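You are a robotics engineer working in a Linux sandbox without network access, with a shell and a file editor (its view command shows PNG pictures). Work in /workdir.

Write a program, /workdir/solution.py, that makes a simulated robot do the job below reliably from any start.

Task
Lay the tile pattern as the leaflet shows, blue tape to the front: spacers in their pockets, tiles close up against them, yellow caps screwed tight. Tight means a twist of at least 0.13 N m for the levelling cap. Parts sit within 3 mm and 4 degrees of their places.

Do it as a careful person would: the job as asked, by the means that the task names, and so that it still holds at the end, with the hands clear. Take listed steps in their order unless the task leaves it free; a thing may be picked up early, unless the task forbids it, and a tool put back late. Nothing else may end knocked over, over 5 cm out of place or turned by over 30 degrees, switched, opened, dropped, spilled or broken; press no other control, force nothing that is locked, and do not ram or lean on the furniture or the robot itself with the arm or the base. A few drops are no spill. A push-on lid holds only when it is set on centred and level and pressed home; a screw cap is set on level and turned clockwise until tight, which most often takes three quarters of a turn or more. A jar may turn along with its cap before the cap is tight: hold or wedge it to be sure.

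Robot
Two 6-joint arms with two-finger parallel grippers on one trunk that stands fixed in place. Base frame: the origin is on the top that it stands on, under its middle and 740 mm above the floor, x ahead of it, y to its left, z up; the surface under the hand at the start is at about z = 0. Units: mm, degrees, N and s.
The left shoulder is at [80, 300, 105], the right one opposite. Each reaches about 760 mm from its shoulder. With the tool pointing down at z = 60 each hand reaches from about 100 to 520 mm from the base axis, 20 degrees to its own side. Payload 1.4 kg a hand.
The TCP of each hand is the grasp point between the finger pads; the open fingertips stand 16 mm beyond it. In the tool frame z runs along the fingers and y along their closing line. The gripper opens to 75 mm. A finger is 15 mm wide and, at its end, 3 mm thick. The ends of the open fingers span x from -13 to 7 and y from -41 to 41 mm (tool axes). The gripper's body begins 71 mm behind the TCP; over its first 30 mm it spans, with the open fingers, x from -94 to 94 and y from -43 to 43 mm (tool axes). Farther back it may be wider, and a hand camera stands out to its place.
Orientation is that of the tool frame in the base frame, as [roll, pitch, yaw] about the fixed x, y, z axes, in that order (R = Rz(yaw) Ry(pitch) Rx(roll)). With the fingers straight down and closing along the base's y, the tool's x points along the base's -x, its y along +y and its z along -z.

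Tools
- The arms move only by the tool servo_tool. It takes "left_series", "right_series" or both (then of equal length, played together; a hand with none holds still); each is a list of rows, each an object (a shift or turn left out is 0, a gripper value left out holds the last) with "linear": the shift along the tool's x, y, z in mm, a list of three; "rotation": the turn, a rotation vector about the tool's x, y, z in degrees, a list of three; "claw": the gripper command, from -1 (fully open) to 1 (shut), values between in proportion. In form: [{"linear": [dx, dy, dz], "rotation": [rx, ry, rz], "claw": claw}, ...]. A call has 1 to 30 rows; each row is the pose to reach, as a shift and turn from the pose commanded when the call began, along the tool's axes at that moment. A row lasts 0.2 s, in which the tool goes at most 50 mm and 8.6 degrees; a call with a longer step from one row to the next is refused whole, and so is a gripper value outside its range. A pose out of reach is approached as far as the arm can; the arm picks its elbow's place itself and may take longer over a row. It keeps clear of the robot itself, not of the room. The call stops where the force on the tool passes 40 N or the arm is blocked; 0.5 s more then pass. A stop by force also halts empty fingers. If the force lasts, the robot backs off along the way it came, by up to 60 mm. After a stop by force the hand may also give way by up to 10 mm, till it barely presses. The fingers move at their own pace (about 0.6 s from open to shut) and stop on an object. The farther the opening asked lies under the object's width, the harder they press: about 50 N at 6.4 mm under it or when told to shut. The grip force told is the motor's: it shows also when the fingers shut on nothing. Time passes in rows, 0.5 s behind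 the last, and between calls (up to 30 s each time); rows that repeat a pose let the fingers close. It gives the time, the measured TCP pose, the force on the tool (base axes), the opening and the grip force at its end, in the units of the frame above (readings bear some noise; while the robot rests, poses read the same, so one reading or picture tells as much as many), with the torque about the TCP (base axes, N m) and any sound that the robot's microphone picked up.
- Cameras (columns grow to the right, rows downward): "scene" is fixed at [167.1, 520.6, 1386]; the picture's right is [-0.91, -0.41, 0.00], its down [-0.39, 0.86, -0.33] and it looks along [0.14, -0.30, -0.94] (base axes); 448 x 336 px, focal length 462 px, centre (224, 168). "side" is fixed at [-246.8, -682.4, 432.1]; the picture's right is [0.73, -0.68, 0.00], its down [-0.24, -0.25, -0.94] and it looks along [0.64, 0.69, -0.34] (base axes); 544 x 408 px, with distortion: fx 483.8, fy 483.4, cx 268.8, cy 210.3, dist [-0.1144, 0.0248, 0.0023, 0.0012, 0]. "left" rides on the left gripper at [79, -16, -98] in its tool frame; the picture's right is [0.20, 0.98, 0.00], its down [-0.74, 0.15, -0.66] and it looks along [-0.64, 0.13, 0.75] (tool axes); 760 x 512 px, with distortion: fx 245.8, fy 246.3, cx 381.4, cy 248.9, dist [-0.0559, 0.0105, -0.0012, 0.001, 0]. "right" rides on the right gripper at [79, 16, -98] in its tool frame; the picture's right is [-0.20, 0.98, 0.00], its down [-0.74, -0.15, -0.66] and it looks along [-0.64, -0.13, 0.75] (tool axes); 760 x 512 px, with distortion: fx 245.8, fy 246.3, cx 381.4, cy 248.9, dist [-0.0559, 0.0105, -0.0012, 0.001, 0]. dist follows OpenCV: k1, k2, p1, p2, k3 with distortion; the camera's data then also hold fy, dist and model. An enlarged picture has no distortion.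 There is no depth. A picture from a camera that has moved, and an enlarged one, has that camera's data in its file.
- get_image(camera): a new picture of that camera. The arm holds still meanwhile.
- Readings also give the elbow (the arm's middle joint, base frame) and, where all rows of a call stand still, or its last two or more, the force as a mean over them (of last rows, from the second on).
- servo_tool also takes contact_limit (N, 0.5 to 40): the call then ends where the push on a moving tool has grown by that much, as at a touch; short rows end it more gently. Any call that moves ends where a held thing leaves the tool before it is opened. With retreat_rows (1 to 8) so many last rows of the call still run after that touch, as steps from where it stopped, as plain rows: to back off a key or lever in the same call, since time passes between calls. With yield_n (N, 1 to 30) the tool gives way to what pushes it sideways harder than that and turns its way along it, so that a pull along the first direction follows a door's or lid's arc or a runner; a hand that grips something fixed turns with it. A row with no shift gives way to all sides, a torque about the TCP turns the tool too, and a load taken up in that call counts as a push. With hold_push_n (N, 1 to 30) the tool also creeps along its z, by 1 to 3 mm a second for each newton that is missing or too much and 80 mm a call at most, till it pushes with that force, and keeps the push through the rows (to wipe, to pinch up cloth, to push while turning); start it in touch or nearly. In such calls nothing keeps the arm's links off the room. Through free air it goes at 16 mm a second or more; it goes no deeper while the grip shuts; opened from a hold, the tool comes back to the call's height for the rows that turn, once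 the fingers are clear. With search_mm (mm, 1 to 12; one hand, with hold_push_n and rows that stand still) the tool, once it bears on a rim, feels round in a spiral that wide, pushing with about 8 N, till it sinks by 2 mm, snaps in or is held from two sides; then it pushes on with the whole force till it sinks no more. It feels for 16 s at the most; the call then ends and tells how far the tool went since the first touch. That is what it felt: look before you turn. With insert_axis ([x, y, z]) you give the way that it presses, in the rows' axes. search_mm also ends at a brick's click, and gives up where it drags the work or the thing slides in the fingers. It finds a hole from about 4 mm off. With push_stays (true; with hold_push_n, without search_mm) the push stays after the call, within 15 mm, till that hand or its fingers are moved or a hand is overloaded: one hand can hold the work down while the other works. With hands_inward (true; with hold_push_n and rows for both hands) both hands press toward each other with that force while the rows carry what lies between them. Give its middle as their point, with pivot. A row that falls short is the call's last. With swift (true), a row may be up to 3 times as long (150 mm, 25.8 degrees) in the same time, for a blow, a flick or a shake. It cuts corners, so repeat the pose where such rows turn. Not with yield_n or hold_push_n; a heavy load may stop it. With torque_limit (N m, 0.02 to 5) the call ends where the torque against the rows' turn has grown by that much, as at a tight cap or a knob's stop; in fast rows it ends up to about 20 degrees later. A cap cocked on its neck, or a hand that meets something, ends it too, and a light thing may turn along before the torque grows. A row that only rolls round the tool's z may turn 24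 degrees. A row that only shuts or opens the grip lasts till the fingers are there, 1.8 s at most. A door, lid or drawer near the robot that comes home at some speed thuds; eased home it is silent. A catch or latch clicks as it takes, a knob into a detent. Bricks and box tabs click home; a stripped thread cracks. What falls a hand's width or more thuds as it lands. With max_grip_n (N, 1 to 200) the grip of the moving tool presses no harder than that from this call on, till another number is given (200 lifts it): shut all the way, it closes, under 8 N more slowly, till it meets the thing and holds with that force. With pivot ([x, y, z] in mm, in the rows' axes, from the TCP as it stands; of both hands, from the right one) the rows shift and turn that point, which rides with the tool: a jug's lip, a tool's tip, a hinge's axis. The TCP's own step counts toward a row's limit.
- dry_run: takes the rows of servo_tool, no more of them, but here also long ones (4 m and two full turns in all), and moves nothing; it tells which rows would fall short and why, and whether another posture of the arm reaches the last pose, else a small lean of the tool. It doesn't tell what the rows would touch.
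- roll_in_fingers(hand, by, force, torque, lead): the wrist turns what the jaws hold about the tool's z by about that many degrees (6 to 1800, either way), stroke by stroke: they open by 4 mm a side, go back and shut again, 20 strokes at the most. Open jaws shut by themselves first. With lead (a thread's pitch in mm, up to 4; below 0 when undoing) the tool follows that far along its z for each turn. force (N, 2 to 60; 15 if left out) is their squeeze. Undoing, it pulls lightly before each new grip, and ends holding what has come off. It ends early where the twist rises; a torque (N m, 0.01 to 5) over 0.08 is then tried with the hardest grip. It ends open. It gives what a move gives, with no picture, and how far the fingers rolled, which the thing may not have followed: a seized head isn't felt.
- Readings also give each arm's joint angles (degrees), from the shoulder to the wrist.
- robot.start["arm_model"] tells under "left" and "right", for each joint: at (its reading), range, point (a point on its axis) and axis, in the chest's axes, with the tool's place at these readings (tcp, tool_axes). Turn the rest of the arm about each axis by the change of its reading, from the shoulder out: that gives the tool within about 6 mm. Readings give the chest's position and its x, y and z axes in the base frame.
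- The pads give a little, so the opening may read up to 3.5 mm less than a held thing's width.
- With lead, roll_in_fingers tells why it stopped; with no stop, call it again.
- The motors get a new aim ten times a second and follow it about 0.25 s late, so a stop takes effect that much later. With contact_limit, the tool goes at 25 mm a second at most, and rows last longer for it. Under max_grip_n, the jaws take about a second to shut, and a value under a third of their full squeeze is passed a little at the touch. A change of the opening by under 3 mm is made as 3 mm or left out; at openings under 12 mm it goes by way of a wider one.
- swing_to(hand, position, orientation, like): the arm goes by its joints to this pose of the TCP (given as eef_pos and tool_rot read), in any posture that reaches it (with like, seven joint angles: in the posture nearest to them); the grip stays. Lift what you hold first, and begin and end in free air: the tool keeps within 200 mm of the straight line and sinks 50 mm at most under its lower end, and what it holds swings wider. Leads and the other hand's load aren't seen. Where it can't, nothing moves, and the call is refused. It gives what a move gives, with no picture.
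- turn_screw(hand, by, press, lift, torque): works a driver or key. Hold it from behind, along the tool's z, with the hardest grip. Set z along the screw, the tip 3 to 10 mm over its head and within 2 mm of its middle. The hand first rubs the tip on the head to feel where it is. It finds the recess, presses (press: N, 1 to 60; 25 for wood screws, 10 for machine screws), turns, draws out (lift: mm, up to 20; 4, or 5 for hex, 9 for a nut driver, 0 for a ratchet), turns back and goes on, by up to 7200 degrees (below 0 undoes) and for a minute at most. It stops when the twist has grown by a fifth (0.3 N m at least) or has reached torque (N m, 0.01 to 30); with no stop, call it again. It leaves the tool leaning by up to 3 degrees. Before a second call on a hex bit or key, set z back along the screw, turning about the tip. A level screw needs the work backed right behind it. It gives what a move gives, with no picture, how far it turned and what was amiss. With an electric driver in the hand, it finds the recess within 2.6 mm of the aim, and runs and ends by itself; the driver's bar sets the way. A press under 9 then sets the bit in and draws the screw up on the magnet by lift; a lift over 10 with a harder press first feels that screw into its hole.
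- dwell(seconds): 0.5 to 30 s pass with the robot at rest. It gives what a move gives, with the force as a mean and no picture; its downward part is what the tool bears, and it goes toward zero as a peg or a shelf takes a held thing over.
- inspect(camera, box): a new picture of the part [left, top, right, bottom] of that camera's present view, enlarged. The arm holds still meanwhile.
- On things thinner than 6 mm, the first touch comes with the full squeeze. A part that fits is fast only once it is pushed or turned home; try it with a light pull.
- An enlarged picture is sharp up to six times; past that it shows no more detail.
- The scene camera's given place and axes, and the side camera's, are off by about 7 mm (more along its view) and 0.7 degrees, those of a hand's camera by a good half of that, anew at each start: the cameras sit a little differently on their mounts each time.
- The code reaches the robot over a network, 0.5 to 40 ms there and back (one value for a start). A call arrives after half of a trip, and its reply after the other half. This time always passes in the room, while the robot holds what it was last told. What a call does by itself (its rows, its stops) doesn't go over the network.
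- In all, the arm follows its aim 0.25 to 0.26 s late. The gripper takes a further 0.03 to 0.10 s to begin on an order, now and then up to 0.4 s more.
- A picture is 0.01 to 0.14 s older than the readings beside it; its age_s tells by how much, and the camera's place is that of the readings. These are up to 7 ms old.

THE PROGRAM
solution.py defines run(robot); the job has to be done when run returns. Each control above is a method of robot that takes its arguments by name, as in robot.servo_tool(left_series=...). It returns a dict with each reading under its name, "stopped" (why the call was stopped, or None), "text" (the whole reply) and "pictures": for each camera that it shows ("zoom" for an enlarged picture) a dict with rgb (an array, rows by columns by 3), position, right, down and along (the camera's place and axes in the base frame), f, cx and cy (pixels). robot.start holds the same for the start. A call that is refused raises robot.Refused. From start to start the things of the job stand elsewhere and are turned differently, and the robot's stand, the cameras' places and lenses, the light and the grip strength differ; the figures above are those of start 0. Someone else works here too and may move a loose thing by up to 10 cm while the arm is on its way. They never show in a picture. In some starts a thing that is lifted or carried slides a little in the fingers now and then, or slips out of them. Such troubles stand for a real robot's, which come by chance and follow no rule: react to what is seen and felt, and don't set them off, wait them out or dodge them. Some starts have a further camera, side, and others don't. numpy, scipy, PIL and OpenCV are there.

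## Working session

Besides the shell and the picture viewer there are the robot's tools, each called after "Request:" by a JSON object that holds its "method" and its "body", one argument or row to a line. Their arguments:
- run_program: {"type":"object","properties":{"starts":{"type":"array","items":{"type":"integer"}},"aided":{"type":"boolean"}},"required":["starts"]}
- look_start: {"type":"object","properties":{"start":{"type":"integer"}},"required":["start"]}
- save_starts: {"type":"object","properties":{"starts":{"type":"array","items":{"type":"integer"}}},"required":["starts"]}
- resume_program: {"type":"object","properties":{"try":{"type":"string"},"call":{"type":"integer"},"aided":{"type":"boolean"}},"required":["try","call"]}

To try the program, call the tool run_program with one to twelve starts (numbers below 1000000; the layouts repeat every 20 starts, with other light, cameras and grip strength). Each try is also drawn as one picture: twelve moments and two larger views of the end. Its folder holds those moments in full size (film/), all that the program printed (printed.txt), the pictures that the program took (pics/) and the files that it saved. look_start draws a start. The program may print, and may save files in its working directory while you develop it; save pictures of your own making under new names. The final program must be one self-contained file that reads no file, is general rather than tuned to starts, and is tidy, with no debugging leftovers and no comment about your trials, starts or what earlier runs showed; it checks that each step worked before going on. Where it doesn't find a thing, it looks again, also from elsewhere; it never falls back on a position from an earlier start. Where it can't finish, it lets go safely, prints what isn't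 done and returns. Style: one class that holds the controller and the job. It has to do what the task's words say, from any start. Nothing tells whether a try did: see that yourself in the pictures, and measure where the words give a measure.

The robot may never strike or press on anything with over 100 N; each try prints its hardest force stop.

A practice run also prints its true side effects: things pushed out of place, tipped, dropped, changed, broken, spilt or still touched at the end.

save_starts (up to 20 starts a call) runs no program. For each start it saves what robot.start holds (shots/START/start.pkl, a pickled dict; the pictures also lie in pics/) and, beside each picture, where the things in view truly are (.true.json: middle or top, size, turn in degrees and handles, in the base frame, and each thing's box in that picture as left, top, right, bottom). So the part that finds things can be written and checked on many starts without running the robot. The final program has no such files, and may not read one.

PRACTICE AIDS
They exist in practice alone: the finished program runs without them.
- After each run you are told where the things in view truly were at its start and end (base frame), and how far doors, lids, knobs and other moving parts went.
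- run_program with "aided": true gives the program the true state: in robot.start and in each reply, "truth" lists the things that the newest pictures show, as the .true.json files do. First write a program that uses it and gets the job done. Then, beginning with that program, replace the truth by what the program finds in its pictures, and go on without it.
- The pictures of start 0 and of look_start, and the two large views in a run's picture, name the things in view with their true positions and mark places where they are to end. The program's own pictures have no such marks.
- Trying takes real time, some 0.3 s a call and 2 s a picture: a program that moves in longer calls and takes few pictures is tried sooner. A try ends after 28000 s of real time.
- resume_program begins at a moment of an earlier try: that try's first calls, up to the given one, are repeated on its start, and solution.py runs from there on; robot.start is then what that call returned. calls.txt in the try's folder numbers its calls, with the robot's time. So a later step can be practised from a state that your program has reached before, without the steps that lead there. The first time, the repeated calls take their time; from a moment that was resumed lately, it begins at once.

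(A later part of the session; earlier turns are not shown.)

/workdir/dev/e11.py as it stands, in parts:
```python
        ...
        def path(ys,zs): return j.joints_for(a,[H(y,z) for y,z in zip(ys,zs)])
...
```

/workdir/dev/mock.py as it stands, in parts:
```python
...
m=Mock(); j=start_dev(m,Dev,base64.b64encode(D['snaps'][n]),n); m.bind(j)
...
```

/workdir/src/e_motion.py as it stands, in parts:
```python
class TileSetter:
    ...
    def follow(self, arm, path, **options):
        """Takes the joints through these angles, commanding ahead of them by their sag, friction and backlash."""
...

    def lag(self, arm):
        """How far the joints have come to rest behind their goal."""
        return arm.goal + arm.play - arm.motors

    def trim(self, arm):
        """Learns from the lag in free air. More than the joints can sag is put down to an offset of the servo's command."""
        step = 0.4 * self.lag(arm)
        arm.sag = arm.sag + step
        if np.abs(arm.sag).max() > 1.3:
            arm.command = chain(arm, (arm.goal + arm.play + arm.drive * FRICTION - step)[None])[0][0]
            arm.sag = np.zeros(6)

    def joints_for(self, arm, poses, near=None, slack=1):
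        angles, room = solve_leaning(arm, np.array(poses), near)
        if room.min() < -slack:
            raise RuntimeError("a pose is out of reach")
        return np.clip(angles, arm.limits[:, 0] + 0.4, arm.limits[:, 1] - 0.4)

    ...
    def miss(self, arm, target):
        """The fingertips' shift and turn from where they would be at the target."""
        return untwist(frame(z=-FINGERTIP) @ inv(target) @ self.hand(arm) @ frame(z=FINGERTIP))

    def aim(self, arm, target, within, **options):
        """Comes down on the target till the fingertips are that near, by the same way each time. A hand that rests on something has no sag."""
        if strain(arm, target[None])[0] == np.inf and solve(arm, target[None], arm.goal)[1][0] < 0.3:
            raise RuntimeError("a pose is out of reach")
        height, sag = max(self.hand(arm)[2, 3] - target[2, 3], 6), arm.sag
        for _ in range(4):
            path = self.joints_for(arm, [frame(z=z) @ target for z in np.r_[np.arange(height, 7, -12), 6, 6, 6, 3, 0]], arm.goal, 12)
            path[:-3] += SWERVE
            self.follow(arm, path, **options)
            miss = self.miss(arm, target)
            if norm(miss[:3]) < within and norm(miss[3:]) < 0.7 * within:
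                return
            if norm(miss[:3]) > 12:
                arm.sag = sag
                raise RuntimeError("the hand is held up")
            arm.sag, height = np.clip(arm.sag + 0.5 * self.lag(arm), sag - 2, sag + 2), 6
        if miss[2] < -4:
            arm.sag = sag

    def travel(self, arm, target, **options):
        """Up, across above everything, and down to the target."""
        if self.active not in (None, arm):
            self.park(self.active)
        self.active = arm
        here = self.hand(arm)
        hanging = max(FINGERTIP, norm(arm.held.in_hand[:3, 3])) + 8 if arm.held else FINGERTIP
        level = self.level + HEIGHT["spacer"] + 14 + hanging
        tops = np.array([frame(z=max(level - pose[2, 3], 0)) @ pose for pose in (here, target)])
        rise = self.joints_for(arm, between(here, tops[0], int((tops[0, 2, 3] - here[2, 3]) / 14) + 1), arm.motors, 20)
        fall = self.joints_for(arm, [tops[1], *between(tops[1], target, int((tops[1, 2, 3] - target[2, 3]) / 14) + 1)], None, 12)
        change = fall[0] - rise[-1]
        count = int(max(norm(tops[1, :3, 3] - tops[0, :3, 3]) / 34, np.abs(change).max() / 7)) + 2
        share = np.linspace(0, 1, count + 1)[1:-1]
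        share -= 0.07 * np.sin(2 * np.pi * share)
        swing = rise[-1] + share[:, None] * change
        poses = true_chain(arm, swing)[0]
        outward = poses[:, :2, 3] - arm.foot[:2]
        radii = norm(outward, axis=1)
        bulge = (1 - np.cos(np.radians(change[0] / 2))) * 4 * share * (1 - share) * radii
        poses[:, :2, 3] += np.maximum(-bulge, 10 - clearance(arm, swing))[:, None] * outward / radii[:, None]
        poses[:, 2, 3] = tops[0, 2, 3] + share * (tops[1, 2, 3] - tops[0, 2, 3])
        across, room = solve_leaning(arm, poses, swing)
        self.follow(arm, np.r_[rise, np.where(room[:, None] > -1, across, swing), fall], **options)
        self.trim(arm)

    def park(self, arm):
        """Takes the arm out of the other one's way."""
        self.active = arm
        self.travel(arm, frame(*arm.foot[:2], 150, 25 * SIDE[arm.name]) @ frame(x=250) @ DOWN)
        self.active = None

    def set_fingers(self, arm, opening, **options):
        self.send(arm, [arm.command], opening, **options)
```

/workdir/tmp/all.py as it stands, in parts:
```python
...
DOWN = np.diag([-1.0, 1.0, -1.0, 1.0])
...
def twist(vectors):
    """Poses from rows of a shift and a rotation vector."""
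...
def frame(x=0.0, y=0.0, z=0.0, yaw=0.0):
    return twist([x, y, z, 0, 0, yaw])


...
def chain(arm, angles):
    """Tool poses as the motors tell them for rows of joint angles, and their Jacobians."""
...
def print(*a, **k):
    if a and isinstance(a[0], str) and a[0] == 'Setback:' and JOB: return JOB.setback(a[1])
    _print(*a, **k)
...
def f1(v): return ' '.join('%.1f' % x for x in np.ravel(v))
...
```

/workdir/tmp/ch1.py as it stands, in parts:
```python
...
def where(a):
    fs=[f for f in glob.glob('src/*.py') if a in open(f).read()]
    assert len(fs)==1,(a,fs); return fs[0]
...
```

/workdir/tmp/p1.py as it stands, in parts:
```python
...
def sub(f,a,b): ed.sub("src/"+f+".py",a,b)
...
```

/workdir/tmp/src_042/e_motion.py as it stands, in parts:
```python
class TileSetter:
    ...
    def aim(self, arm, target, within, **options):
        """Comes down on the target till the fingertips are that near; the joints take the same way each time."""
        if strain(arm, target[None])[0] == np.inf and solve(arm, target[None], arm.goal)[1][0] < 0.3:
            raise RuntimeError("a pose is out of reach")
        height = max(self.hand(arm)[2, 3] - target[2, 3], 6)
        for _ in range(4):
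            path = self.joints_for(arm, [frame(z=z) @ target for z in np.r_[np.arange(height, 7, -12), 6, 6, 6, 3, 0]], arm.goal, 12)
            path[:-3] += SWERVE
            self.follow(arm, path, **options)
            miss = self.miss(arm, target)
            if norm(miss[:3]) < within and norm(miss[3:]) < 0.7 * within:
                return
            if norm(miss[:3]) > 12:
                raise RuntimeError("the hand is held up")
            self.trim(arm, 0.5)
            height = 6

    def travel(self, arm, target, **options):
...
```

```bash
cd /workdir && export OMP_NUM_THREADS=1 OPENBLAS_NUM_THREADS=1 && python3 - <<'P'
import sys; sys.path.insert(0,'dev'); import ed
ed.sub('src/e_motion.py','''        """Comes down on the target till the fingertips are that near, by the same way each time. A hand that rests on something has no sag."""
''','''        """Comes down on the target till the fingertips are that near; the joints take the same way each time.

        What is learnt about the sag is dropped again if the hand turns out to rest on something.
        """
''')
P
timeout 560 python3 dev/mock.py 035_start602 61 'for step in j.steps[:4]: j.do_step(step)
j.review_tiles(j.slots("tile")); j.recover(); j.do_step(j.steps[4]); j.withdraw(); print([s.done for st in j.steps for s in st])' 2>&1 | tail -8
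cat > tmp/drift.py <<'P'
a=j.arms["left"]
j.park(a)
for D in ([0,0,15,0,0,0],[0,0,0,0,0,5],[10,0,-8,2,0,0]):
    m.cmd["left"]=m.cmd["left"]@twist(D); j.set_fingers(a,40)
    for k in range(6):
        T=frame(*[(330,200),(420,60),(250,320)][k%3],60,20)@DOWN
        j.travel(a,T); e=j.miss(a,T)
        try: j.aim(a,frame(z=-20)@T,1.6); f=f1(j.miss(a,frame(z=-20)@T))
        except RuntimeError as x: f=str(x)
        print(D,k,'travel',f1(e),'| aim',f,'| sag',f1(a.sag))
P
timeout 200 python3 dev/mock.py 035_start602 61 "$(cat tmp/drift.py)" 2>&1 | tail -22
```

```text
[True, True, True, True, np.True_, np.True_, np.True_, np.True_, np.True_, np.True_, np.True_, np.True_, np.True_, True, True, True, True]
end t 927 calls 724 cpu 26
[0, 0, 15, 0, 0, 0] 0 travel 0.9 -0.7 14.9 -0.0 0.0 0.0 | aim 0.2 0.0 1.1 0.0 0.0 0.0 | sag -0.3 -0.9 -2.2 3.0 -0.0 -0.1
[0, 0, 15, 0, 0, 0] 1 travel 2.7 3.1 -1.6 0.0 -0.0 0.0 | aim 0.8 1.0 -0.4 0.0 -0.0 0.0 | sag 0.0 0.4 -0.5 0.2 0.0 0.0
[0, 0, 15, 0, 0, 0] 2 travel 0.1 1.5 -1.5 -0.0 0.0 0.0 | aim 0.1 0.8 -0.8 -0.0 0.0 0.0 | sag 0.1 0.4 -0.5 0.0 0.0 0.1
[0, 0, 15, 0, 0, 0] 3 travel 0.6 -0.1 -0.4 0.0 -0.0 0.0 | aim 0.3 -0.0 -0.2 0.0 -0.0 0.0 | sag 0.1 0.5 -0.5 -0.0 0.0 0.1
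[0, 0, 15, 0, 0, 0] 4 travel 1.4 -0.0 0.7 0.0 0.0 0.0 | aim 0.7 -0.0 0.4 0.0 -0.0 0.0 | sag 0.1 0.6 -0.8 0.1 0.0 0.1
[0, 0, 15, 0, 0, 0] 5 travel -0.9 1.0 -1.5 -0.0 0.0 0.0 | aim -0.5 0.5 -0.8 -0.0 0.0 0.0 | sag 0.2 0.6 -0.6 -0.0 0.0 0.2
[0, 0, 0, 0, 0, 5] 0 travel 12.4 -4.0 -1.2 0.3 -0.2 5.0 | aim 0.8 -0.4 -0.0 0.0 -0.0 0.4 | sag -2.0 1.8 -1.9 0.3 0.1 2.6
[0, 0, 0, 0, 0, 5] 1 travel 12.0 -1.9 2.1 0.1 -0.1 0.4 | aim 1.3 0.4 0.7 -0.1 0.1 0.0 | sag -0.7 1.1 -2.0 1.1 0.0 -0.5
[0, 0, 0, 0, 0, 5] 2 travel 0.8 0.9 -2.5 0.0 0.1 0.0 | aim 0.3 0.2 -0.8 0.0 0.0 0.0 | sag 0.1 0.1 0.1 -0.2 0.0 0.1
[0, 0, 0, 0, 0, 5] 3 travel 0.2 0.0 -0.7 0.0 0.0 0.0 | aim 0.2 0.1 -0.4 0.0 0.0 0.0 | sag 0.1 0.1 0.1 -0.3 0.0 0.1
[0, 0, 0, 0, 0, 5] 4 travel 0.1 -0.2 -0.3 0.0 0.0 0.0 | aim 0.1 -0.0 -0.1 0.0 0.0 0.0 | sag 0.1 0.1 0.2 -0.3 0.0 0.1
[0, 0, 0, 0, 0, 5] 5 travel 0.2 0.3 -0.4 -0.0 0.0 0.0 | aim 0.2 0.1 -0.3 -0.0 0.0 0.0 | sag 0.1 0.1 0.2 -0.4 0.0 0.1
[10, 0, -8, 2, 0, 0] 0 travel 9.2 0.4 -13.8 2.0 -0.1 -0.0 | aim 0.7 -0.0 -1.0 0.2 0.0 -0.0 | sag -0.0 1.9 -0.6 -0.6 0.9 -0.0
[10, 0, -8, 2, 0, 0] 1 travel 0.7 -0.5 -0.2 0.2 -0.3 -0.0 | aim 0.3 -0.4 -0.1 0.1 -0.2 -0.0 | sag 0.0 0.0 0.0 0.0 0.0 0.0
[10, 0, -8, 2, 0, 0] 2 travel 0.8 -0.4 0.9 0.1 -0.1 -0.0 | aim 0.4 -0.4 0.6 0.1 -0.1 -0.0 | sag -0.0 0.1 -0.2 0.1 0.0 -0.0
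[10, 0, -8, 2, 0, 0] 3 travel 0.3 -0.5 0.2 0.1 -0.1 -0.0 | aim 0.0 -0.3 0.2 0.0 -0.1 -0.0 | sag -0.1 0.1 -0.2 0.2 0.0 -0.1
[10, 0, -8, 2, 0, 0] 4 travel 0.1 0.1 -0.1 0.0 -0.1 -0.0 | aim -0.1 -0.0 -0.0 0.0 -0.1 -0.0 | sag -0.1 0.2 -0.3 0.3 -0.0 -0.1
[10, 0, -8, 2, 0, 0] 5 travel 0.3 -0.2 0.2 0.1 -0.0 0.0 | aim 0.1 -0.3 0.2 0.1 0.0 0.0 | sag -0.1 0.2 -0.4 0.3 0.0 -0.1
end t 126 calls 115 cpu 1
```

```bash
cd /workdir && export OMP_NUM_THREADS=1 OPENBLAS_NUM_THREADS=1 && python3 - <<'P'
import sys; sys.path.insert(0,'dev'); import ed
s=open('src/e_motion.py').read()
a=s.index('    def lag(self, arm):'); b=s.index('    def joints_for(')
s=s[:a]+'''    def trim(self, arm, gain):
        """Learns from where the joints came to rest in free air."""
        arm.sag = arm.sag + gain * (arm.goal + arm.play - arm.motors)

    def shed_sag(self, arm):
        """More than the joints can sag is taken for an offset of the servo's command, which is alike in all postures."""
        if np.abs(arm.sag).max() > 1.3:
            plain, ahead = chain(arm, np.array([arm.goal, arm.goal + arm.sag]))[0]
            arm.command, arm.sag = plain @ inv(ahead) @ arm.command, np.zeros(6)

'''+s[b:]
open('src/e_motion.py','w').write(s)
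ed.sub('src/e_motion.py','''            arm.sag, height = np.clip(arm.sag + 0.5 * self.lag(arm), sag - 2, sag + 2), 6
''','''            self.trim(arm, 0.5)
            height = 6
''')
ed.sub('src/e_motion.py','''        self.follow(arm, np.r_[rise, np.where(room[:, None] > -1, across, swing), fall], **options)
        self.trim(arm)
''','''        self.shed_sag(arm)
        self.follow(arm, np.r_[rise, np.where(room[:, None] > -1, across, swing), fall], **options)
        self.trim(arm, 0.4)
''')
P
diff tmp/src_042/e_motion.py src/e_motion.py; diff tmp/src_042/h_work.py src/h_work.py
timeout 200 python3 dev/mock.py 035_start602 61 "$(cat tmp/drift.py)" 2>&1 | tail -22
timeout 300 python3 dev/mock.py 035_start602 61 'for step in j.steps[:4]: j.do_step(step)
j.review_tiles(j.slots("tile")); j.recover(); j.do_step(j.steps[4]); j.withdraw(); print(all(s.done for st in j.steps for s in st))' 2>&1 | tail -8
```

```text
66c66
<     def trim(self, arm, gain=1.0):
---
>     def trim(self, arm, gain):
68,73c68,74
<         lag = arm.goal + arm.play - arm.motors
<         if np.abs(lag).max() < 2.5:
<             arm.sag = np.clip(arm.sag + gain * lag, -2, 2)
<         else:
<             arm.command = chain(arm, (arm.motors + arm.sag + arm.drive * FRICTION)[None])[0][0]
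<             arm.goal = arm.motors - arm.play
---
>         arm.sag = arm.sag + gain * (arm.goal + arm.play - arm.motors)
> 
>     def shed_sag(self, arm):
>         """More than the joints can sag is taken for an offset of the servo's command, which is alike in all postures."""
>         if np.abs(arm.sag).max() > 1.3:
>             plain, ahead = chain(arm, np.array([arm.goal, arm.goal + arm.sag]))[0]
>             arm.command, arm.sag = plain @ inv(ahead) @ arm.command, np.zeros(6)
94c95,98
<         """Comes down on the target till the fingertips are that near; the joints take the same way each time."""
---
>         """Comes down on the target till the fingertips are that near; the joints take the same way each time.
> 
>         What is learnt about the sag is dropped again if the hand turns out to rest on something.
>         """
97c101
<         height = max(self.hand(arm)[2, 3] - target[2, 3], 6)
---
>         height, sag = max(self.hand(arm)[2, 3] - target[2, 3], 6), arm.sag
105a110
>                 arm.sag = sag
108a114,115
>         if miss[2] < -4:
>             arm.sag = sag
132a140
>         self.shed_sag(arm)
148c148
<             lag, last_gap = min(lag + 0.8, 4), gap
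---
>             lag, last_gap = min(lag + 0.8, 4 + max(gap, 0)), gap
300c300
<         """Frees both hands after a setback."""
---
>         """Frees both hands after a setback and takes them out of the way."""
309a310,311
>         if self.active:
>             self.park(self.active)
[0, 0, 15, 0, 0, 0] 0 travel 0.9 -0.7 14.9 -0.0 0.0 0.0 | aim 0.2 0.0 1.1 0.0 0.0 0.0 | sag -0.3 -0.9 -2.2 3.0 -0.0 -0.1
[0, 0, 15, 0, 0, 0] 1 travel 0.3 0.2 0.9 -0.0 -0.0 0.0 | aim 0.0 0.1 0.6 -0.0 -0.0 -0.0 | sag 0.0 0.0 -0.2 0.1 -0.0 0.0
[0, 0, 15, 0, 0, 0] 2 travel 0.2 -0.0 0.6 0.0 0.0 0.0 | aim 0.0 -0.0 0.4 0.0 0.0 0.0 | sag 0.0 0.0 -0.2 0.2 0.0 0.0
[0, 0, 15, 0, 0, 0] 3 travel 0.1 -0.2 0.3 0.0 0.0 -0.0 | aim -0.1 -0.1 0.2 -0.0 -0.0 -0.0 | sag -0.0 0.0 -0.2 0.2 0.0 -0.0
[0, 0, 15, 0, 0, 0] 4 travel 0.2 0.2 0.1 -0.0 -0.0 0.0 | aim -0.0 0.0 0.1 -0.0 -0.0 -0.0 | sag 0.0 0.1 -0.3 0.2 -0.0 -0.0
[0, 0, 15, 0, 0, 0] 5 travel -0.0 -0.1 0.1 0.0 0.0 0.0 | aim -0.1 -0.1 0.1 0.0 0.0 0.0 | sag 0.0 0.1 -0.3 0.3 0.0 0.0
[0, 0, 0, 0, 0, 5] 0 travel 12.0 -3.7 -1.0 0.3 -0.2 5.0 | aim 0.8 -0.4 -0.0 0.0 -0.0 0.4 | sag -2.1 1.2 -1.6 0.6 0.1 2.5
[0, 0, 0, 0, 0, 5] 1 travel 1.9 -0.6 -0.3 0.0 -0.0 0.4 | aim 1.0 -0.4 -0.2 0.0 -0.0 0.2 | sag -0.1 0.1 -0.1 0.0 -0.0 0.1
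[0, 0, 0, 0, 0, 5] 2 travel -0.3 -0.0 -0.1 0.0 0.0 0.2 | aim -0.2 -0.1 -0.0 0.0 0.0 0.1 | sag -0.1 0.1 -0.1 0.0 0.0 0.1
[0, 0, 0, 0, 0, 5] 3 travel 0.4 -0.4 -0.1 0.0 -0.0 0.1 | aim 0.2 -0.2 -0.1 0.0 -0.0 0.1 | sag -0.1 0.1 -0.1 0.0 0.0 0.2
[0, 0, 0, 0, 0, 5] 4 travel 0.9 -0.2 -0.1 -0.0 -0.0 0.1 | aim 0.4 -0.2 -0.1 0.0 -0.0 0.0 | sag -0.2 0.1 -0.2 0.1 -0.0 0.2
[0, 0, 0, 0, 0, 5] 5 travel -0.5 0.1 -0.2 0.0 0.0 0.1 | aim -0.3 0.0 -0.1 0.0 0.0 0.0 | sag -0.1 0.1 -0.1 0.1 0.0 0.2
[10, 0, -8, 2, 0, 0] 0 travel 9.1 0.3 -13.9 2.0 -0.1 -0.0 | aim 0.8 -0.0 -0.9 0.2 -0.0 0.0 | sag -0.2 3.3 -1.2 -1.0 1.5 0.1
[10, 0, -8, 2, 0, 0] 1 travel 0.8 -0.2 -1.5 0.1 -0.0 0.0 | aim 0.4 -0.1 -0.9 0.1 -0.0 0.0 | sag -0.0 0.1 -0.1 -0.0 0.0 -0.0
[10, 0, -8, 2, 0, 0] 2 travel 0.8 -0.0 -0.3 0.1 0.0 0.0 | aim 0.5 -0.2 -0.2 0.1 0.0 0.0 | sag -0.0 0.2 -0.1 -0.1 0.1 0.0
[10, 0, -8, 2, 0, 0] 3 travel 0.4 -0.5 -0.4 0.1 -0.0 0.0 | aim 0.2 -0.3 -0.2 0.0 -0.0 0.0 | sag -0.0 0.2 -0.1 -0.1 0.1 -0.0
[10, 0, -8, 2, 0, 0] 4 travel 0.1 -0.2 -0.3 0.0 -0.0 0.0 | aim 0.0 -0.1 -0.1 0.0 -0.0 -0.0 | sag -0.0 0.2 -0.1 -0.1 0.1 -0.0
[10, 0, -8, 2, 0, 0] 5 travel 0.5 0.1 -0.1 0.1 0.1 0.0 | aim 0.3 -0.1 -0.0 0.0 0.0 0.0 | sag -0.0 0.3 -0.1 -0.1 0.1 -0.0
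end t 119 calls 110 cpu 1
True
end t 927 calls 724 cpu 27
```

```bash
cd /workdir && cat src/[a-z]_*.py > solution.py && python3 -m py_compile solution.py && cp solution.py tmp/solution_045.py && rm -rf tmp/src_045 && cp -r src tmp/src_045 && grep -c "" solution.py && grep -n "harness\|pickle\|open(" solution.py; tail -5 solution.py
```

```text
1749
        print("Not done: " + ", ".join(left) if left else "All parts are home and the caps are tight.")


def run(robot):
    TileSetter(robot).work()
```

Request:
{"method": "run_program", "body": {
  "starts": [822,842,836,839,829,818,810,811,812,813,814,815]
}}

```text
start 822: the program ran to its end; ended at 1593 s after 890 calls; force stops 0; side effects: none; picture: runs/045_start822/film.png
truly, at the start (base frame, mm): backer board middle [370.0, 40.0, 23.0], turned -90.0 degrees; glazed tile middle [370.0, 425.0, 23.0], turned -90.0 degrees; glazed tile middle [265.0, 295.0, 23.0], turned -90.0 degrees; glazed tile middle [370.0, -215.0, 23.0], turned -90.0 degrees; glazed tile middle [475.0, 295.0, 23.0], turned -90.0 degrees; glazed tile middle [475.0, -215.0, 23.0], turned -90.0 degrees; glazed tile middle [265.0, 425.0, 23.0], turned -90.0 degrees; glazed tile middle [265.0, -215.0, 23.0], turned -90.0 degrees; glazed tile middle [370.0, 295.0, 23.0], turned -90.0 degrees; glazed tile middle [475.0, 425.0, 23.0], turned -90.0 degrees; levelling spacer middle [250.0, -310.0, 32.0], turned -90.0 degrees; levelling spacer middle [330.0, -310.0, 32.0], turned -90.0 degrees; levelling spacer middle [393.0, -293.0, 32.0], turned -109.0 degrees; levelling spacer middle [490.0, -310.0, 32.0], turned -90.0 degrees; levelling cap middle [250.0, -372.0, 24.0], turned -90.0 degrees; levelling cap middle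 [330.0, -372.0, 24.0], turned -90.0 degrees
truly, at the end (base frame, mm): backer board middle [370.0, 40.0, 23.0], turned -90.0 degrees; glazed tile middle [370.0, -64.0, 29.0], turned 91.0 degrees; glazed tile middle [425.0, 144.0, 29.0], turned 90.0 degrees; glazed tile middle [316.0, -64.0, 29.0], turned 91.0 degrees; glazed tile middle [370.0, 144.0, 29.0], turned 91.0 degrees; glazed tile middle [424.0, -65.0, 29.0], turned 90.0 degrees; glazed tile middle [316.0, 144.0, 29.0], turned 90.0 degrees; glazed tile middle [316.0, 40.0, 29.0], turned 90.0 degrees; glazed tile middle [425.0, 40.0, 29.0], turned 90.0 degrees; glazed tile middle [370.0, 40.0, 29.0], turned 90.0 degrees; levelling spacer middle [343.0, -12.0, 41.0], turned 179.0 degrees; levelling spacer middle [397.0, -12.0, 41.0], turned 178.0 degrees; levelling spacer middle [397.0, 92.0, 41.0], turned 179.0 degrees; levelling spacer middle [343.0, 92.0, 41.0], turned -2.0 degrees; levelling cap middle [397.0, -12.0, 46.0], turned 37.0 degrees; levelling cap middle [343.0, -12.0, 46.0], turned -172.0 degrees
Setback: the cap is not where it was
All parts are home and the caps are tight.

start 842: the program ran to its end; ended at 1736 s after 955 calls; force stops 0; side effects: none; picture: runs/045_start842/film.png
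truly, at the start (base frame, mm): backer board middle [370.0, 40.0, 23.0], turned -90.0 degrees; glazed tile middle [370.0, 425.0, 23.0], turned -90.0 degrees; glazed tile middle [265.0, 295.0, 23.0], turned -90.0 degrees; glazed tile middle [370.0, -215.0, 23.0], turned -90.0 degrees; glazed tile middle [475.0, 295.0, 23.0], turned -90.0 degrees; glazed tile middle [475.0, -215.0, 23.0], turned -90.0 degrees; glazed tile middle [265.0, 425.0, 23.0], turned -90.0 degrees; glazed tile middle [265.0, -215.0, 23.0], turned -90.0 degrees; glazed tile middle [370.0, 295.0, 23.0], turned -90.0 degrees; glazed tile middle [475.0, 425.0, 23.0], turned -90.0 degrees; levelling spacer middle [250.0, -310.0, 32.0], turned -90.0 degrees; levelling spacer middle [330.0, -310.0, 32.0], turned -90.0 degrees; levelling spacer middle [393.0, -293.0, 32.0], turned -109.0 degrees; levelling spacer middle [490.0, -310.0, 32.0], turned -90.0 degrees; levelling cap middle [250.0, -372.0, 24.0], turned -90.0 degrees; levelling cap middle [330.0, -372.0, 24.0], turned -90.0 degrees
truly, at the end (base frame, mm): backer board middle [370.0, 40.0, 23.0], turned -90.0 degrees; glazed tile middle [425.0, 40.0, 29.0], turned 90.0 degrees; glazed tile middle [425.0, 144.0, 29.0], turned 90.0 degrees; glazed tile middle [316.0, -64.0, 29.0], turned 90.0 degrees; glazed tile middle [370.0, 144.0, 29.0], turned 91.0 degrees; glazed tile middle [424.0, -65.0, 29.0], turned 90.0 degrees; glazed tile middle [316.0, 144.0, 29.0], turned 90.0 degrees; glazed tile middle [316.0, 40.0, 29.0], turned 91.0 degrees; glazed tile middle [370.0, -64.0, 29.0], turned 91.0 degrees; glazed tile middle [370.0, 39.0, 29.0], turned 91.0 degrees; levelling spacer middle [343.0, -12.0, 41.0], turned 178.0 degrees;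 levelling spacer middle [397.0, -12.0, 41.0], turned 88.0 degrees; levelling spacer middle [397.0, 92.0, 41.0], turned 179.0 degrees; levelling spacer middle [343.0, 92.0, 41.0], turned -91.0 degrees; levelling cap middle [397.0, -12.0, 46.0], turned 19.0 degrees; levelling cap middle [343.0, -12.0, 46.0], turned -53.0 degrees
Setback: the spacer is not where it was
All parts are home and the caps are tight.

start 836: the program ran to its end; ended at 1369 s after 752 calls; force stops 0; side effects: none; picture: runs/045_start836/film.png
truly, at the start (base frame, mm): backer board middle [340.0, 33.0, 23.0], turned 96.0 degrees; glazed tile middle [370.0, 425.0, 23.0], turned -90.0 degrees; glazed tile middle [265.0, 295.0, 23.0], turned -90.0 degrees; glazed tile middle [370.0, -215.0, 23.0], turned -90.0 degrees; glazed tile middle [475.0, 295.0, 23.0], turned -90.0 degrees; glazed tile middle [475.0, -215.0, 23.0], turned -90.0 degrees; glazed tile middle [265.0, 425.0, 23.0], turned -90.0 degrees; glazed tile middle [265.0, -215.0, 23.0], turned -90.0 degrees; glazed tile middle [370.0, 295.0, 23.0], turned -90.0 degrees; glazed tile middle [475.0, 425.0, 23.0], turned -90.0 degrees; levelling spacer middle [250.0, -310.0, 32.0], turned -90.0 degrees; levelling spacer middle [330.0, -310.0, 32.0], turned -90.0 degrees; levelling spacer middle [410.0, -310.0, 32.0], turned -90.0 degrees; levelling spacer middle [510.0, -319.0, 32.0], turned -96.0 degrees; levelling cap middle [250.0, -372.0, 24.0], turned -90.0 degrees; levelling cap middle [330.0, -372.0, 24.0], turned -90.0 degrees
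truly, at the end (base frame, mm): backer board middle [340.0, 33.0, 23.0], turned 96.0 degrees; glazed tile middle [329.0, 137.0, 29.0], turned -84.0 degrees; glazed tile middle [394.0, 38.0, 29.0], turned -83.0 degrees; glazed tile middle [340.0, 33.0, 29.0], turned -83.0 degrees; glazed tile middle [297.0, -77.0, 29.0], turned -85.0 degrees; glazed tile middle [275.0, 131.0, 29.0], turned -83.0 degrees; glazed tile middle [405.0, -65.0, 29.0], turned 97.0 degrees; glazed tile middle [351.0, -71.0, 29.0], turned -84.0 degrees; glazed tile middle [286.0, 27.0, 29.0], turned -84.0 degrees; glazed tile middle [383.0, 142.0, 29.0], turned -84.0 degrees; levelling spacer middle [308.0, 82.0, 41.0], turned 5.0 degrees; levelling spacer middle [319.0, -22.0, 41.0], turned 5.0 degrees; levelling spacer middle [373.0, -16.0, 41.0], turned 5.0 degrees; levelling spacer middle [361.0, 88.0, 41.0], turned -176.0 degrees; levelling cap middle [308.0, 82.0, 46.0], turned 14.0 degrees; levelling cap middle [361.0, 88.0, 46.0], turned 13.0 degrees
All parts are home and the caps are tight.

start 839: the program ran to its end; ended at 1407 s after 789 calls; force stops 0; side effects: none; picture: runs/045_start839/film.png
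truly, at the start (base frame, mm): backer board middle [320.0, 40.0, 23.0], turned -90.0 degrees; glazed tile middle [320.0, 425.0, 23.0], turned -90.0 degrees; glazed tile middle [215.0, 295.0, 23.0], turned -90.0 degrees; glazed tile middle [320.0, -215.0, 23.0], turned -90.0 degrees; glazed tile middle [425.0, 295.0, 23.0], turned -90.0 degrees; glazed tile middle [425.0, -215.0, 23.0], turned -90.0 degrees; glazed tile middle [215.0, 425.0, 23.0], turned -90.0 degrees; glazed tile middle [215.0, -215.0, 23.0], turned -90.0 degrees; glazed tile middle [320.0, 295.0, 23.0], turned -90.0 degrees; glazed tile middle [425.0, 425.0, 23.0], turned -90.0 degrees; levelling spacer middle [200.0, -310.0, 32.0], turned -90.0 degrees; levelling spacer middle [280.0, -310.0, 32.0], turned -90.0 degrees; levelling spacer middle [360.0, -310.0, 32.0], turned -90.0 degrees; levelling spacer middle [440.0, -310.0, 32.0], turned -90.0 degrees; levelling cap middle [200.0, -372.0, 24.0], turned -90.0 degrees; levelling cap middle [261.0, -377.0, 24.0], turned 5.0 degrees
truly, at the end (base frame, mm): backer board middle [320.0, 40.0, 23.0], turned -90.0 degrees; glazed tile middle [320.0, -64.0, 29.0], turned 90.0 degrees; glazed tile middle [375.0, 143.0, 29.0], turned 90.0 degrees; glazed tile middle [266.0, -64.0, 29.0], turned 90.0 degrees; glazed tile middle [320.0, 144.0, 29.0], turned 90.0 degrees; glazed tile middle [375.0, -65.0, 29.0], turned 90.0 degrees; glazed tile middle [375.0, 39.0, 29.0], turned 90.0 degrees; glazed tile middle [266.0, 40.0, 29.0], turned 90.0 degrees; glazed tile middle [267.0, 144.0, 29.0], turned 90.0 degrees; glazed tile middle [320.0, 40.0, 29.0], turned 91.0 degrees; levelling spacer middle [348.0, -12.0, 41.0], turned 180.0 degrees; levelling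 spacer middle [293.0, -12.0, 41.0], turned 178.0 degrees; levelling spacer middle [293.0, 92.0, 41.0], turned 178.0 degrees; levelling spacer middle [347.0, 92.0, 41.0], turned -92.0 degrees; levelling cap middle [348.0, -12.0, 46.0], turned -32.0 degrees; levelling cap middle [293.0, -12.0, 46.0], turned -77.0 degrees
All parts are home and the caps are tight.

start 829: the program ran to its end; ended at 1464 s after 811 calls; force stops 0; side effects: none; picture: runs/045_start829/film.png
truly, at the start (base frame, mm): backer board middle [320.0, -60.0, 23.0], turned -90.0 degrees; glazed tile middle [320.0, 325.0, 23.0], turned -90.0 degrees; glazed tile middle [215.0, 195.0, 23.0], turned -90.0 degrees; glazed tile middle [320.0, -315.0, 23.0], turned -90.0 degrees; glazed tile middle [425.0, 195.0, 23.0], turned -90.0 degrees; glazed tile middle [425.0, -315.0, 23.0], turned -90.0 degrees; glazed tile middle [215.0, 325.0, 23.0], turned -90.0 degrees; glazed tile middle [215.0, -315.0, 23.0], turned -90.0 degrees; glazed tile middle [320.0, 195.0, 23.0], turned -90.0 degrees; glazed tile middle [425.0, 325.0, 23.0], turned -90.0 degrees; levelling spacer middle [200.0, -410.0, 32.0], turned -90.0 degrees; levelling spacer middle [280.0, -410.0, 32.0], turned -90.0 degrees; levelling spacer middle [360.0, -410.0, 32.0], turned -90.0 degrees; levelling spacer middle [440.0, -410.0, 32.0], turned -90.0 degrees; levelling cap middle [200.0, -472.0, 24.0], turned -90.0 degrees; levelling cap middle [261.0, -468.0, 24.0], turned 85.0 degrees
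truly, at the end (base frame, mm): backer board middle [320.0, -60.0, 23.0], turned -90.0 degrees; glazed tile middle [321.0, -164.0, 29.0], turned 92.0 degrees; glazed tile middle [374.0, 44.0, 29.0], turned -89.0 degrees; glazed tile middle [266.0, -164.0, 29.0], turned 90.0 degrees; glazed tile middle [321.0, 44.0, 29.0], turned 90.0 degrees; glazed tile middle [374.0, -165.0, 29.0], turned 90.0 degrees; glazed tile middle [267.0, 44.0, 29.0], turned 90.0 degrees; glazed tile middle [266.0, -60.0, 29.0], turned 90.0 degrees; glazed tile middle [375.0, -60.0, 29.0], turned -90.0 degrees; glazed tile middle [320.0, -60.0, 29.0], turned 91.0 degrees; levelling spacer middle [293.0, -112.0, 41.0], turned 178.0 degrees; levelling spacer middle [347.0, -112.0, 41.0], turned 178.0 degrees; levelling spacer middle [293.0, -8.0, 41.0], turned 179.0 degrees; levelling spacer middle [347.0, -8.0, 41.0], turned 178.0 degrees; levelling cap middle [347.0, -112.0, 46.0], turned -174.0 degrees; levelling cap middle [293.0, -112.0, 46.0], turned 2.0 degrees
All parts are home and the caps are tight.

start 818: the program ran to its end; ended at 1703 s after 926 calls; force stops 0; side effects: none; picture: runs/045_start818/film.png
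truly, at the start (base frame, mm): backer board middle [370.0, 40.0, 23.0], turned -90.0 degrees; glazed tile middle [370.0, 425.0, 23.0], turned -90.0 degrees; glazed tile middle [265.0, 295.0, 23.0], turned -90.0 degrees; glazed tile middle [370.0, -215.0, 23.0], turned -90.0 degrees; glazed tile middle [475.0, 295.0, 23.0], turned -90.0 degrees; glazed tile middle [475.0, -215.0, 23.0], turned -90.0 degrees; glazed tile middle [265.0, 425.0, 23.0], turned -90.0 degrees; glazed tile middle [265.0, -215.0, 23.0], turned -90.0 degrees; glazed tile middle [370.0, 295.0, 23.0], turned -90.0 degrees; glazed tile middle [475.0, 425.0, 23.0], turned -90.0 degrees; levelling spacer middle [236.0, -298.0, 32.0], turned 106.0 degrees; levelling spacer middle [330.0, -310.0, 32.0], turned -90.0 degrees; levelling spacer middle [410.0, -310.0, 32.0], turned -90.0 degrees; levelling spacer middle [490.0, -310.0, 32.0], turned -90.0 degrees; levelling cap middle [245.0, -381.0, 24.0], turned 171.0 degrees; levelling cap middle [330.0, -372.0, 24.0], turned -90.0 degrees
truly, at the end (base frame, mm): backer board middle [370.0, 40.0, 23.0], turned -90.0 degrees; glazed tile middle [370.0, -64.0, 29.0], turned 91.0 degrees; glazed tile middle [425.0, 144.0, 29.0], turned 90.0 degrees; glazed tile middle [315.0, -64.0, 29.0], turned 90.0 degrees; glazed tile middle [371.0, 144.0, 29.0], turned 90.0 degrees; glazed tile middle [423.0, -64.0, 29.0], turned 89.0 degrees; glazed tile middle [316.0, 144.0, 29.0], turned -90.0 degrees; glazed tile middle [315.0, 40.0, 29.0], turned 90.0 degrees; glazed tile middle [425.0, 40.0, 29.0], turned 90.0 degrees; glazed tile middle [370.0, 39.0, 29.0], turned 90.0 degrees; levelling spacer middle [397.0, -12.0, 41.0], turned 0.0 degrees; levelling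 spacer middle [343.0, -12.0, 41.0], turned 179.0 degrees; levelling spacer middle [343.0, 92.0, 41.0], turned -2.0 degrees; levelling spacer middle [397.0, 92.0, 41.0], turned 178.0 degrees; levelling cap middle [397.0, -12.0, 46.0], turned -59.0 degrees; levelling cap middle [343.0, -12.0, 46.0], turned -170.0 degrees
Setback: stopped in row 16 (left hand): the held thing left the tool; the commanded pose is now the measured one
All parts are home and the caps are tight.

start 810: the program ran to its end; ended at 1585 s after 862 calls; force stops 0; side effects: none; picture: runs/045_start810/film.png
truly, at the start (base frame, mm): backer board middle [370.0, -10.0, 23.0], turned -90.0 degrees; glazed tile middle [370.0, 375.0, 23.0], turned -90.0 degrees; glazed tile middle [265.0, 245.0, 23.0], turned -90.0 degrees; glazed tile middle [370.0, -265.0, 23.0], turned -90.0 degrees; glazed tile middle [475.0, 245.0, 23.0], turned -90.0 degrees; glazed tile middle [475.0, -265.0, 23.0], turned -90.0 degrees; glazed tile middle [265.0, 375.0, 23.0], turned -90.0 degrees; glazed tile middle [265.0, -265.0, 23.0], turned -90.0 degrees; glazed tile middle [370.0, 245.0, 23.0], turned -90.0 degrees; glazed tile middle [475.0, 375.0, 23.0], turned -90.0 degrees; levelling spacer middle [233.0, -369.0, 32.0], turned 121.0 degrees; levelling spacer middle [330.0, -360.0, 32.0], turned -90.0 degrees; levelling spacer middle [410.0, -360.0, 32.0], turned -90.0 degrees; levelling spacer middle [490.0, -360.0, 32.0], turned -90.0 degrees; levelling cap middle [250.0, -422.0, 24.0], turned -90.0 degrees; levelling cap middle [321.0, -440.0, 24.0], turned 45.0 degrees
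truly, at the end (base frame, mm): backer board middle [370.0, -10.0, 23.0], turned -90.0 degrees; glazed tile middle [425.0, -10.0, 29.0], turned 91.0 degrees; glazed tile middle [424.0, 94.0, 29.0], turned 91.0 degrees; glazed tile middle [315.0, -114.0, 29.0], turned 91.0 degrees; glazed tile middle [370.0, 94.0, 29.0], turned 90.0 degrees; glazed tile middle [424.0, -115.0, 29.0], turned 90.0 degrees; glazed tile middle [317.0, 94.0, 29.0], turned 90.0 degrees; glazed tile middle [316.0, -10.0, 29.0], turned 90.0 degrees; glazed tile middle [370.0, -114.0, 29.0], turned 90.0 degrees; glazed tile middle [370.0, -10.0, 29.0], turned 90.0 degrees; levelling spacer middle [397.0, -62.0, 41.0], turned -1.0 degrees; levelling spacer middle [343.0, -62.0, 41.0], turned 179.0 degrees; levelling spacer middle [343.0, 42.0, 41.0], turned 179.0 degrees; levelling spacer middle [397.0, 42.0, 41.0], turned -92.0 degrees; levelling cap middle [397.0, -62.0, 46.0], turned -170.0 degrees; levelling cap middle [343.0, -62.0, 46.0], turned -37.0 degrees
All parts are home and the caps are tight.

start 811: the program ran to its end; ended at 1402 s after 780 calls; force stops 0; side effects: none; picture: runs/045_start811/film.png
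truly, at the start (base frame, mm): backer board middle [296.0, 46.0, 23.0], turned -6.0 degrees; glazed tile middle [320.0, 475.0, 23.0], turned -90.0 degrees; glazed tile middle [215.0, 345.0, 23.0], turned -90.0 degrees; glazed tile middle [320.0, -165.0, 23.0], turned -90.0 degrees; glazed tile middle [425.0, 345.0, 23.0], turned -90.0 degrees; glazed tile middle [425.0, -165.0, 23.0], turned -90.0 degrees; glazed tile middle [215.0, 475.0, 23.0], turned -90.0 degrees; glazed tile middle [215.0, -165.0, 23.0], turned -90.0 degrees; glazed tile middle [320.0, 345.0, 23.0], turned -90.0 degrees; glazed tile middle [425.0, 475.0, 23.0], turned -90.0 degrees; levelling spacer middle [200.0, -260.0, 32.0], turned -90.0 degrees; levelling spacer middle [287.0, -268.0, 32.0], turned 8.0 degrees; levelling spacer middle [377.0, -256.0, 32.0], turned -177.0 degrees; levelling spacer middle [440.0, -260.0, 32.0], turned -90.0 degrees; levelling cap middle [200.0, -322.0, 24.0], turned -90.0 degrees; levelling cap middle [280.0, -322.0, 24.0], turned -90.0 degrees
truly, at the end (base frame, mm): backer board middle [296.0, 46.0, 23.0], turned -6.0 degrees; glazed tile middle [400.0, 35.0, 29.0], turned 175.0 degrees; glazed tile middle [290.0, -8.0, 29.0], turned 174.0 degrees; glazed tile middle [296.0, 46.0, 29.0], turned 175.0 degrees; glazed tile middle [198.0, 111.0, 29.0], turned 175.0 degrees; glazed tile middle [394.0, -19.0, 29.0], turned 175.0 degrees; glazed tile middle [187.0, 2.0, 29.0], turned 175.0 degrees; glazed tile middle [192.0, 56.0, 29.0], turned 174.0 degrees; glazed tile middle [301.0, 100.0, 29.0], turned 175.0 degrees; glazed tile middle [405.0, 89.0, 29.0], turned 175.0 degrees; levelling spacer middle [351.0, 68.0, 41.0], turned 83.0 degrees; levelling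 spacer middle [345.0, 14.0, 41.0], turned -8.0 degrees; levelling spacer middle [241.0, 24.0, 41.0], turned 173.0 degrees; levelling spacer middle [247.0, 78.0, 41.0], turned -97.0 degrees; levelling cap middle [351.0, 68.0, 46.0], turned 30.0 degrees; levelling cap middle [345.0, 14.0, 46.0], turned 0.0 degrees
Setback: the spacer is not where it was
All parts are home and the caps are tight.

start 812: the program ran to its end; ended at 1524 s after 856 calls; force stops 0; side effects: none; picture: runs/045_start812/film.png
truly, at the start (base frame, mm): backer board middle [298.0, 108.0, 23.0], turned -3.0 degrees; glazed tile middle [320.0, 475.0, 23.0], turned -90.0 degrees; glazed tile middle [215.0, 345.0, 23.0], turned -90.0 degrees; glazed tile middle [320.0, -165.0, 23.0], turned -90.0 degrees; glazed tile middle [425.0, 345.0, 23.0], turned -90.0 degrees; glazed tile middle [425.0, -165.0, 23.0], turned -90.0 degrees; glazed tile middle [215.0, 475.0, 23.0], turned -90.0 degrees; glazed tile middle [215.0, -165.0, 23.0], turned -90.0 degrees; glazed tile middle [320.0, 345.0, 23.0], turned -90.0 degrees; glazed tile middle [425.0, 475.0, 23.0], turned -90.0 degrees; levelling spacer middle [198.0, -275.0, 32.0], turned -84.0 degrees; levelling spacer middle [280.0, -260.0, 32.0], turned -90.0 degrees; levelling spacer middle [360.0, -260.0, 32.0], turned -90.0 degrees; levelling spacer middle [440.0, -260.0, 32.0], turned -90.0 degrees; levelling cap middle [200.0, -322.0, 24.0], turned -90.0 degrees; levelling cap middle [280.0, -322.0, 24.0], turned -90.0 degrees
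truly, at the end (base frame, mm): backer board middle [298.0, 108.0, 23.0], turned -3.0 degrees; glazed tile middle [402.0, 101.0, 29.0], turned 176.0 degrees; glazed tile middle [194.0, 114.0, 29.0], turned 177.0 degrees; glazed tile middle [298.0, 108.0, 29.0], turned 177.0 degrees; glazed tile middle [197.0, 168.0, 29.0], turned 177.0 degrees; glazed tile middle [399.0, 47.0, 29.0], turned -4.0 degrees; glazed tile middle [302.0, 162.0, 29.0], turned 177.0 degrees; glazed tile middle [295.0, 53.0, 29.0], turned 177.0 degrees; glazed tile middle [191.0, 59.0, 29.0], turned 177.0 degrees; glazed tile middle [405.0, 155.0, 29.0], turned 176.0 degrees; levelling spacer middle [348.0, 78.0, 41.0], turned -94.0 degrees; levelling spacer middle [352.0, 132.0, 41.0], turned -95.0 degrees; levelling spacer middle [245.0, 84.0, 41.0], turned -5.0 degrees; levelling spacer middle [248.0, 138.0, 41.0], turned -96.0 degrees; levelling cap middle [352.0, 132.0, 46.0], turned -88.0 degrees; levelling cap middle [348.0, 78.0, 46.0], turned 1.0 degrees
Setback: the tile does not sit in its place
Setback: stopped in row 12 (left hand): the held thing left the tool; the commanded pose is now the measured one
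Setback: stopped in row 7 (right hand): the held thing left the tool; the commanded pose is now the measured one
All parts are home and the caps are tight.

start 813: the program ran to its end; ended at 1380 s after 783 calls; force stops 0; side effects: none; picture: runs/045_start813/film.png
truly, at the start (base frame, mm): backer board middle [289.0, -45.0, 23.0], turned 10.0 degrees; glazed tile middle [320.0, 375.0, 23.0], turned -90.0 degrees; glazed tile middle [215.0, 245.0, 23.0], turned -90.0 degrees; glazed tile middle [320.0, -265.0, 23.0], turned -90.0 degrees; glazed tile middle [425.0, 245.0, 23.0], turned -90.0 degrees; glazed tile middle [425.0, -265.0, 23.0], turned -90.0 degrees; glazed tile middle [215.0, 375.0, 23.0], turned -90.0 degrees; glazed tile middle [215.0, -265.0, 23.0], turned -90.0 degrees; glazed tile middle [320.0, 245.0, 23.0], turned -90.0 degrees; glazed tile middle [425.0, 375.0, 23.0], turned -90.0 degrees; levelling spacer middle [200.0, -360.0, 32.0], turned -90.0 degrees; levelling spacer middle [280.0, -360.0, 32.0], turned -90.0 degrees; levelling spacer middle [360.0, -360.0, 32.0], turned -90.0 degrees; levelling spacer middle [454.0, -363.0, 32.0], turned 8.0 degrees; levelling cap middle [184.0, -429.0, 24.0], turned 152.0 degrees; levelling cap middle [280.0, -422.0, 24.0], turned -90.0 degrees
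truly, at the end (base frame, mm): backer board middle [289.0, -45.0, 23.0], turned 10.0 degrees; glazed tile middle [280.0, 9.0, 29.0], turned -170.0 degrees; glazed tile middle [298.0, -99.0, 29.0], turned -170.0 degrees; glazed tile middle [289.0, -46.0, 29.0], turned -171.0 degrees; glazed tile middle [177.0, -9.0, 29.0], turned -170.0 degrees; glazed tile middle [401.0, -82.0, 29.0], turned -171.0 degrees; glazed tile middle [195.0, -116.0, 29.0], turned -170.0 degrees; glazed tile middle [186.0, -63.0, 29.0], turned -170.0 degrees; glazed tile middle [392.0, -28.0, 29.0], turned -170.0 degrees; glazed tile middle [383.0, 25.0, 29.0], turned -171.0 degrees; levelling spacer middle [336.0, -10.0, 41.0], turned -81.0 degrees; levelling spacer middle [345.0, -63.0, 41.0], turned -80.0 degrees; levelling spacer middle [242.0, -81.0, 41.0], turned -81.0 degrees; levelling spacer middle [233.0, -27.0, 41.0], turned 8.0 degrees; levelling cap middle [336.0, -10.0, 46.0], turned -148.0 degrees; levelling cap middle [345.0, -63.0, 46.0], turned -71.0 degrees
All parts are home and the caps are tight.

start 814: the program ran to its end; ended at 1466 s after 825 calls; force stops 0; side effects: none; picture: runs/045_start814/film.png
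truly, at the start (base frame, mm): backer board middle [370.0, 40.0, 23.0], turned -90.0 degrees; glazed tile middle [370.0, 425.0, 23.0], turned -90.0 degrees; glazed tile middle [265.0, 295.0, 23.0], turned -90.0 degrees; glazed tile middle [370.0, -215.0, 23.0], turned -90.0 degrees; glazed tile middle [475.0, 295.0, 23.0], turned -90.0 degrees; glazed tile middle [475.0, -215.0, 23.0], turned -90.0 degrees; glazed tile middle [265.0, 425.0, 23.0], turned -90.0 degrees; glazed tile middle [265.0, -215.0, 23.0], turned -90.0 degrees; glazed tile middle [370.0, 295.0, 23.0], turned -90.0 degrees; glazed tile middle [475.0, 425.0, 23.0], turned -90.0 degrees; levelling spacer middle [250.0, -310.0, 32.0], turned -90.0 degrees; levelling spacer middle [330.0, -310.0, 32.0], turned -90.0 degrees; levelling spacer middle [410.0, -310.0, 32.0], turned -90.0 degrees; levelling spacer middle [490.0, -310.0, 32.0], turned -90.0 degrees; levelling cap middle [264.0, -390.0, 24.0], turned 67.0 degrees; levelling cap middle [330.0, -372.0, 24.0], turned -90.0 degrees
truly, at the end (base frame, mm): backer board middle [370.0, 40.0, 23.0], turned -90.0 degrees; glazed tile middle [370.0, -64.0, 29.0], turned 91.0 degrees; glazed tile middle [425.0, 144.0, 29.0], turned 90.0 degrees; glazed tile middle [316.0, -64.0, 29.0], turned 91.0 degrees; glazed tile middle [371.0, 144.0, 29.0], turned 90.0 degrees; glazed tile middle [424.0, -65.0, 29.0], turned 90.0 degrees; glazed tile middle [424.0, 40.0, 29.0], turned 91.0 degrees; glazed tile middle [316.0, 40.0, 29.0], turned 90.0 degrees; glazed tile middle [316.0, 144.0, 29.0], turned 90.0 degrees; glazed tile middle [370.0, 39.0, 29.0], turned 90.0 degrees; levelling spacer middle [343.0, -12.0, 41.0], turned 179.0 degrees; levelling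 spacer middle [397.0, -12.0, 41.0], turned 179.0 degrees; levelling spacer middle [343.0, 92.0, 41.0], turned 178.0 degrees; levelling spacer middle [397.0, 92.0, 41.0], turned -91.0 degrees; levelling cap middle [397.0, -12.0, 46.0], turned 105.0 degrees; levelling cap middle [343.0, -12.0, 46.0], turned -172.0 degrees
All parts are home and the caps are tight.

start 815: the program ran to its end; ended at 1650 s after 936 calls; force stops 0; side effects: none; picture: runs/045_start815/film.png
truly, at the start (base frame, mm): backer board middle [370.0, 90.0, 23.0], turned -90.0 degrees; glazed tile middle [370.0, 475.0, 23.0], turned -90.0 degrees; glazed tile middle [265.0, 345.0, 23.0], turned -90.0 degrees; glazed tile middle [370.0, -165.0, 23.0], turned -90.0 degrees; glazed tile middle [475.0, 345.0, 23.0], turned -90.0 degrees; glazed tile middle [475.0, -165.0, 23.0], turned -90.0 degrees; glazed tile middle [265.0, 475.0, 23.0], turned -90.0 degrees; glazed tile middle [265.0, -165.0, 23.0], turned -90.0 degrees; glazed tile middle [370.0, 345.0, 23.0], turned -90.0 degrees; glazed tile middle [475.0, 475.0, 23.0], turned -90.0 degrees; levelling spacer middle [266.0, -251.0, 32.0], turned -44.0 degrees; levelling spacer middle [330.0, -260.0, 32.0], turned -90.0 degrees; levelling spacer middle [410.0, -260.0, 32.0], turned -90.0 degrees; levelling spacer middle [490.0, -260.0, 32.0], turned -90.0 degrees; levelling cap middle [250.0, -322.0, 24.0], turned -90.0 degrees; levelling cap middle [330.0, -322.0, 24.0], turned -90.0 degrees
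truly, at the end (base frame, mm): backer board middle [370.0, 90.0, 23.0], turned -90.0 degrees; glazed tile middle [370.0, -14.0, 29.0], turned 91.0 degrees; glazed tile middle [424.0, 194.0, 29.0], turned 90.0 degrees; glazed tile middle [316.0, -14.0, 29.0], turned 91.0 degrees; glazed tile middle [370.0, 194.0, 29.0], turned 90.0 degrees; glazed tile middle [424.0, -15.0, 29.0], turned -90.0 degrees; glazed tile middle [425.0, 90.0, 29.0], turned 89.0 degrees; glazed tile middle [316.0, 90.0, 29.0], turned -90.0 degrees; glazed tile middle [316.0, 194.0, 29.0], turned 90.0 degrees; glazed tile middle [370.0, 90.0, 29.0], turned 90.0 degrees; levelling spacer middle [343.0, 38.0, 41.0], turned -180.0 degrees; levelling spacer middle [397.0, 38.0, 41.0], turned -2.0 degrees; levelling spacer middle [343.0, 142.0, 41.0], turned 179.0 degrees; levelling spacer middle [397.0, 142.0, 41.0], turned 179.0 degrees; levelling cap middle [397.0, 38.0, 46.0], turned -8.0 degrees; levelling cap middle [343.0, 38.0, 46.0], turned -180.0 degrees
Not done: red at [104.   0.]
```

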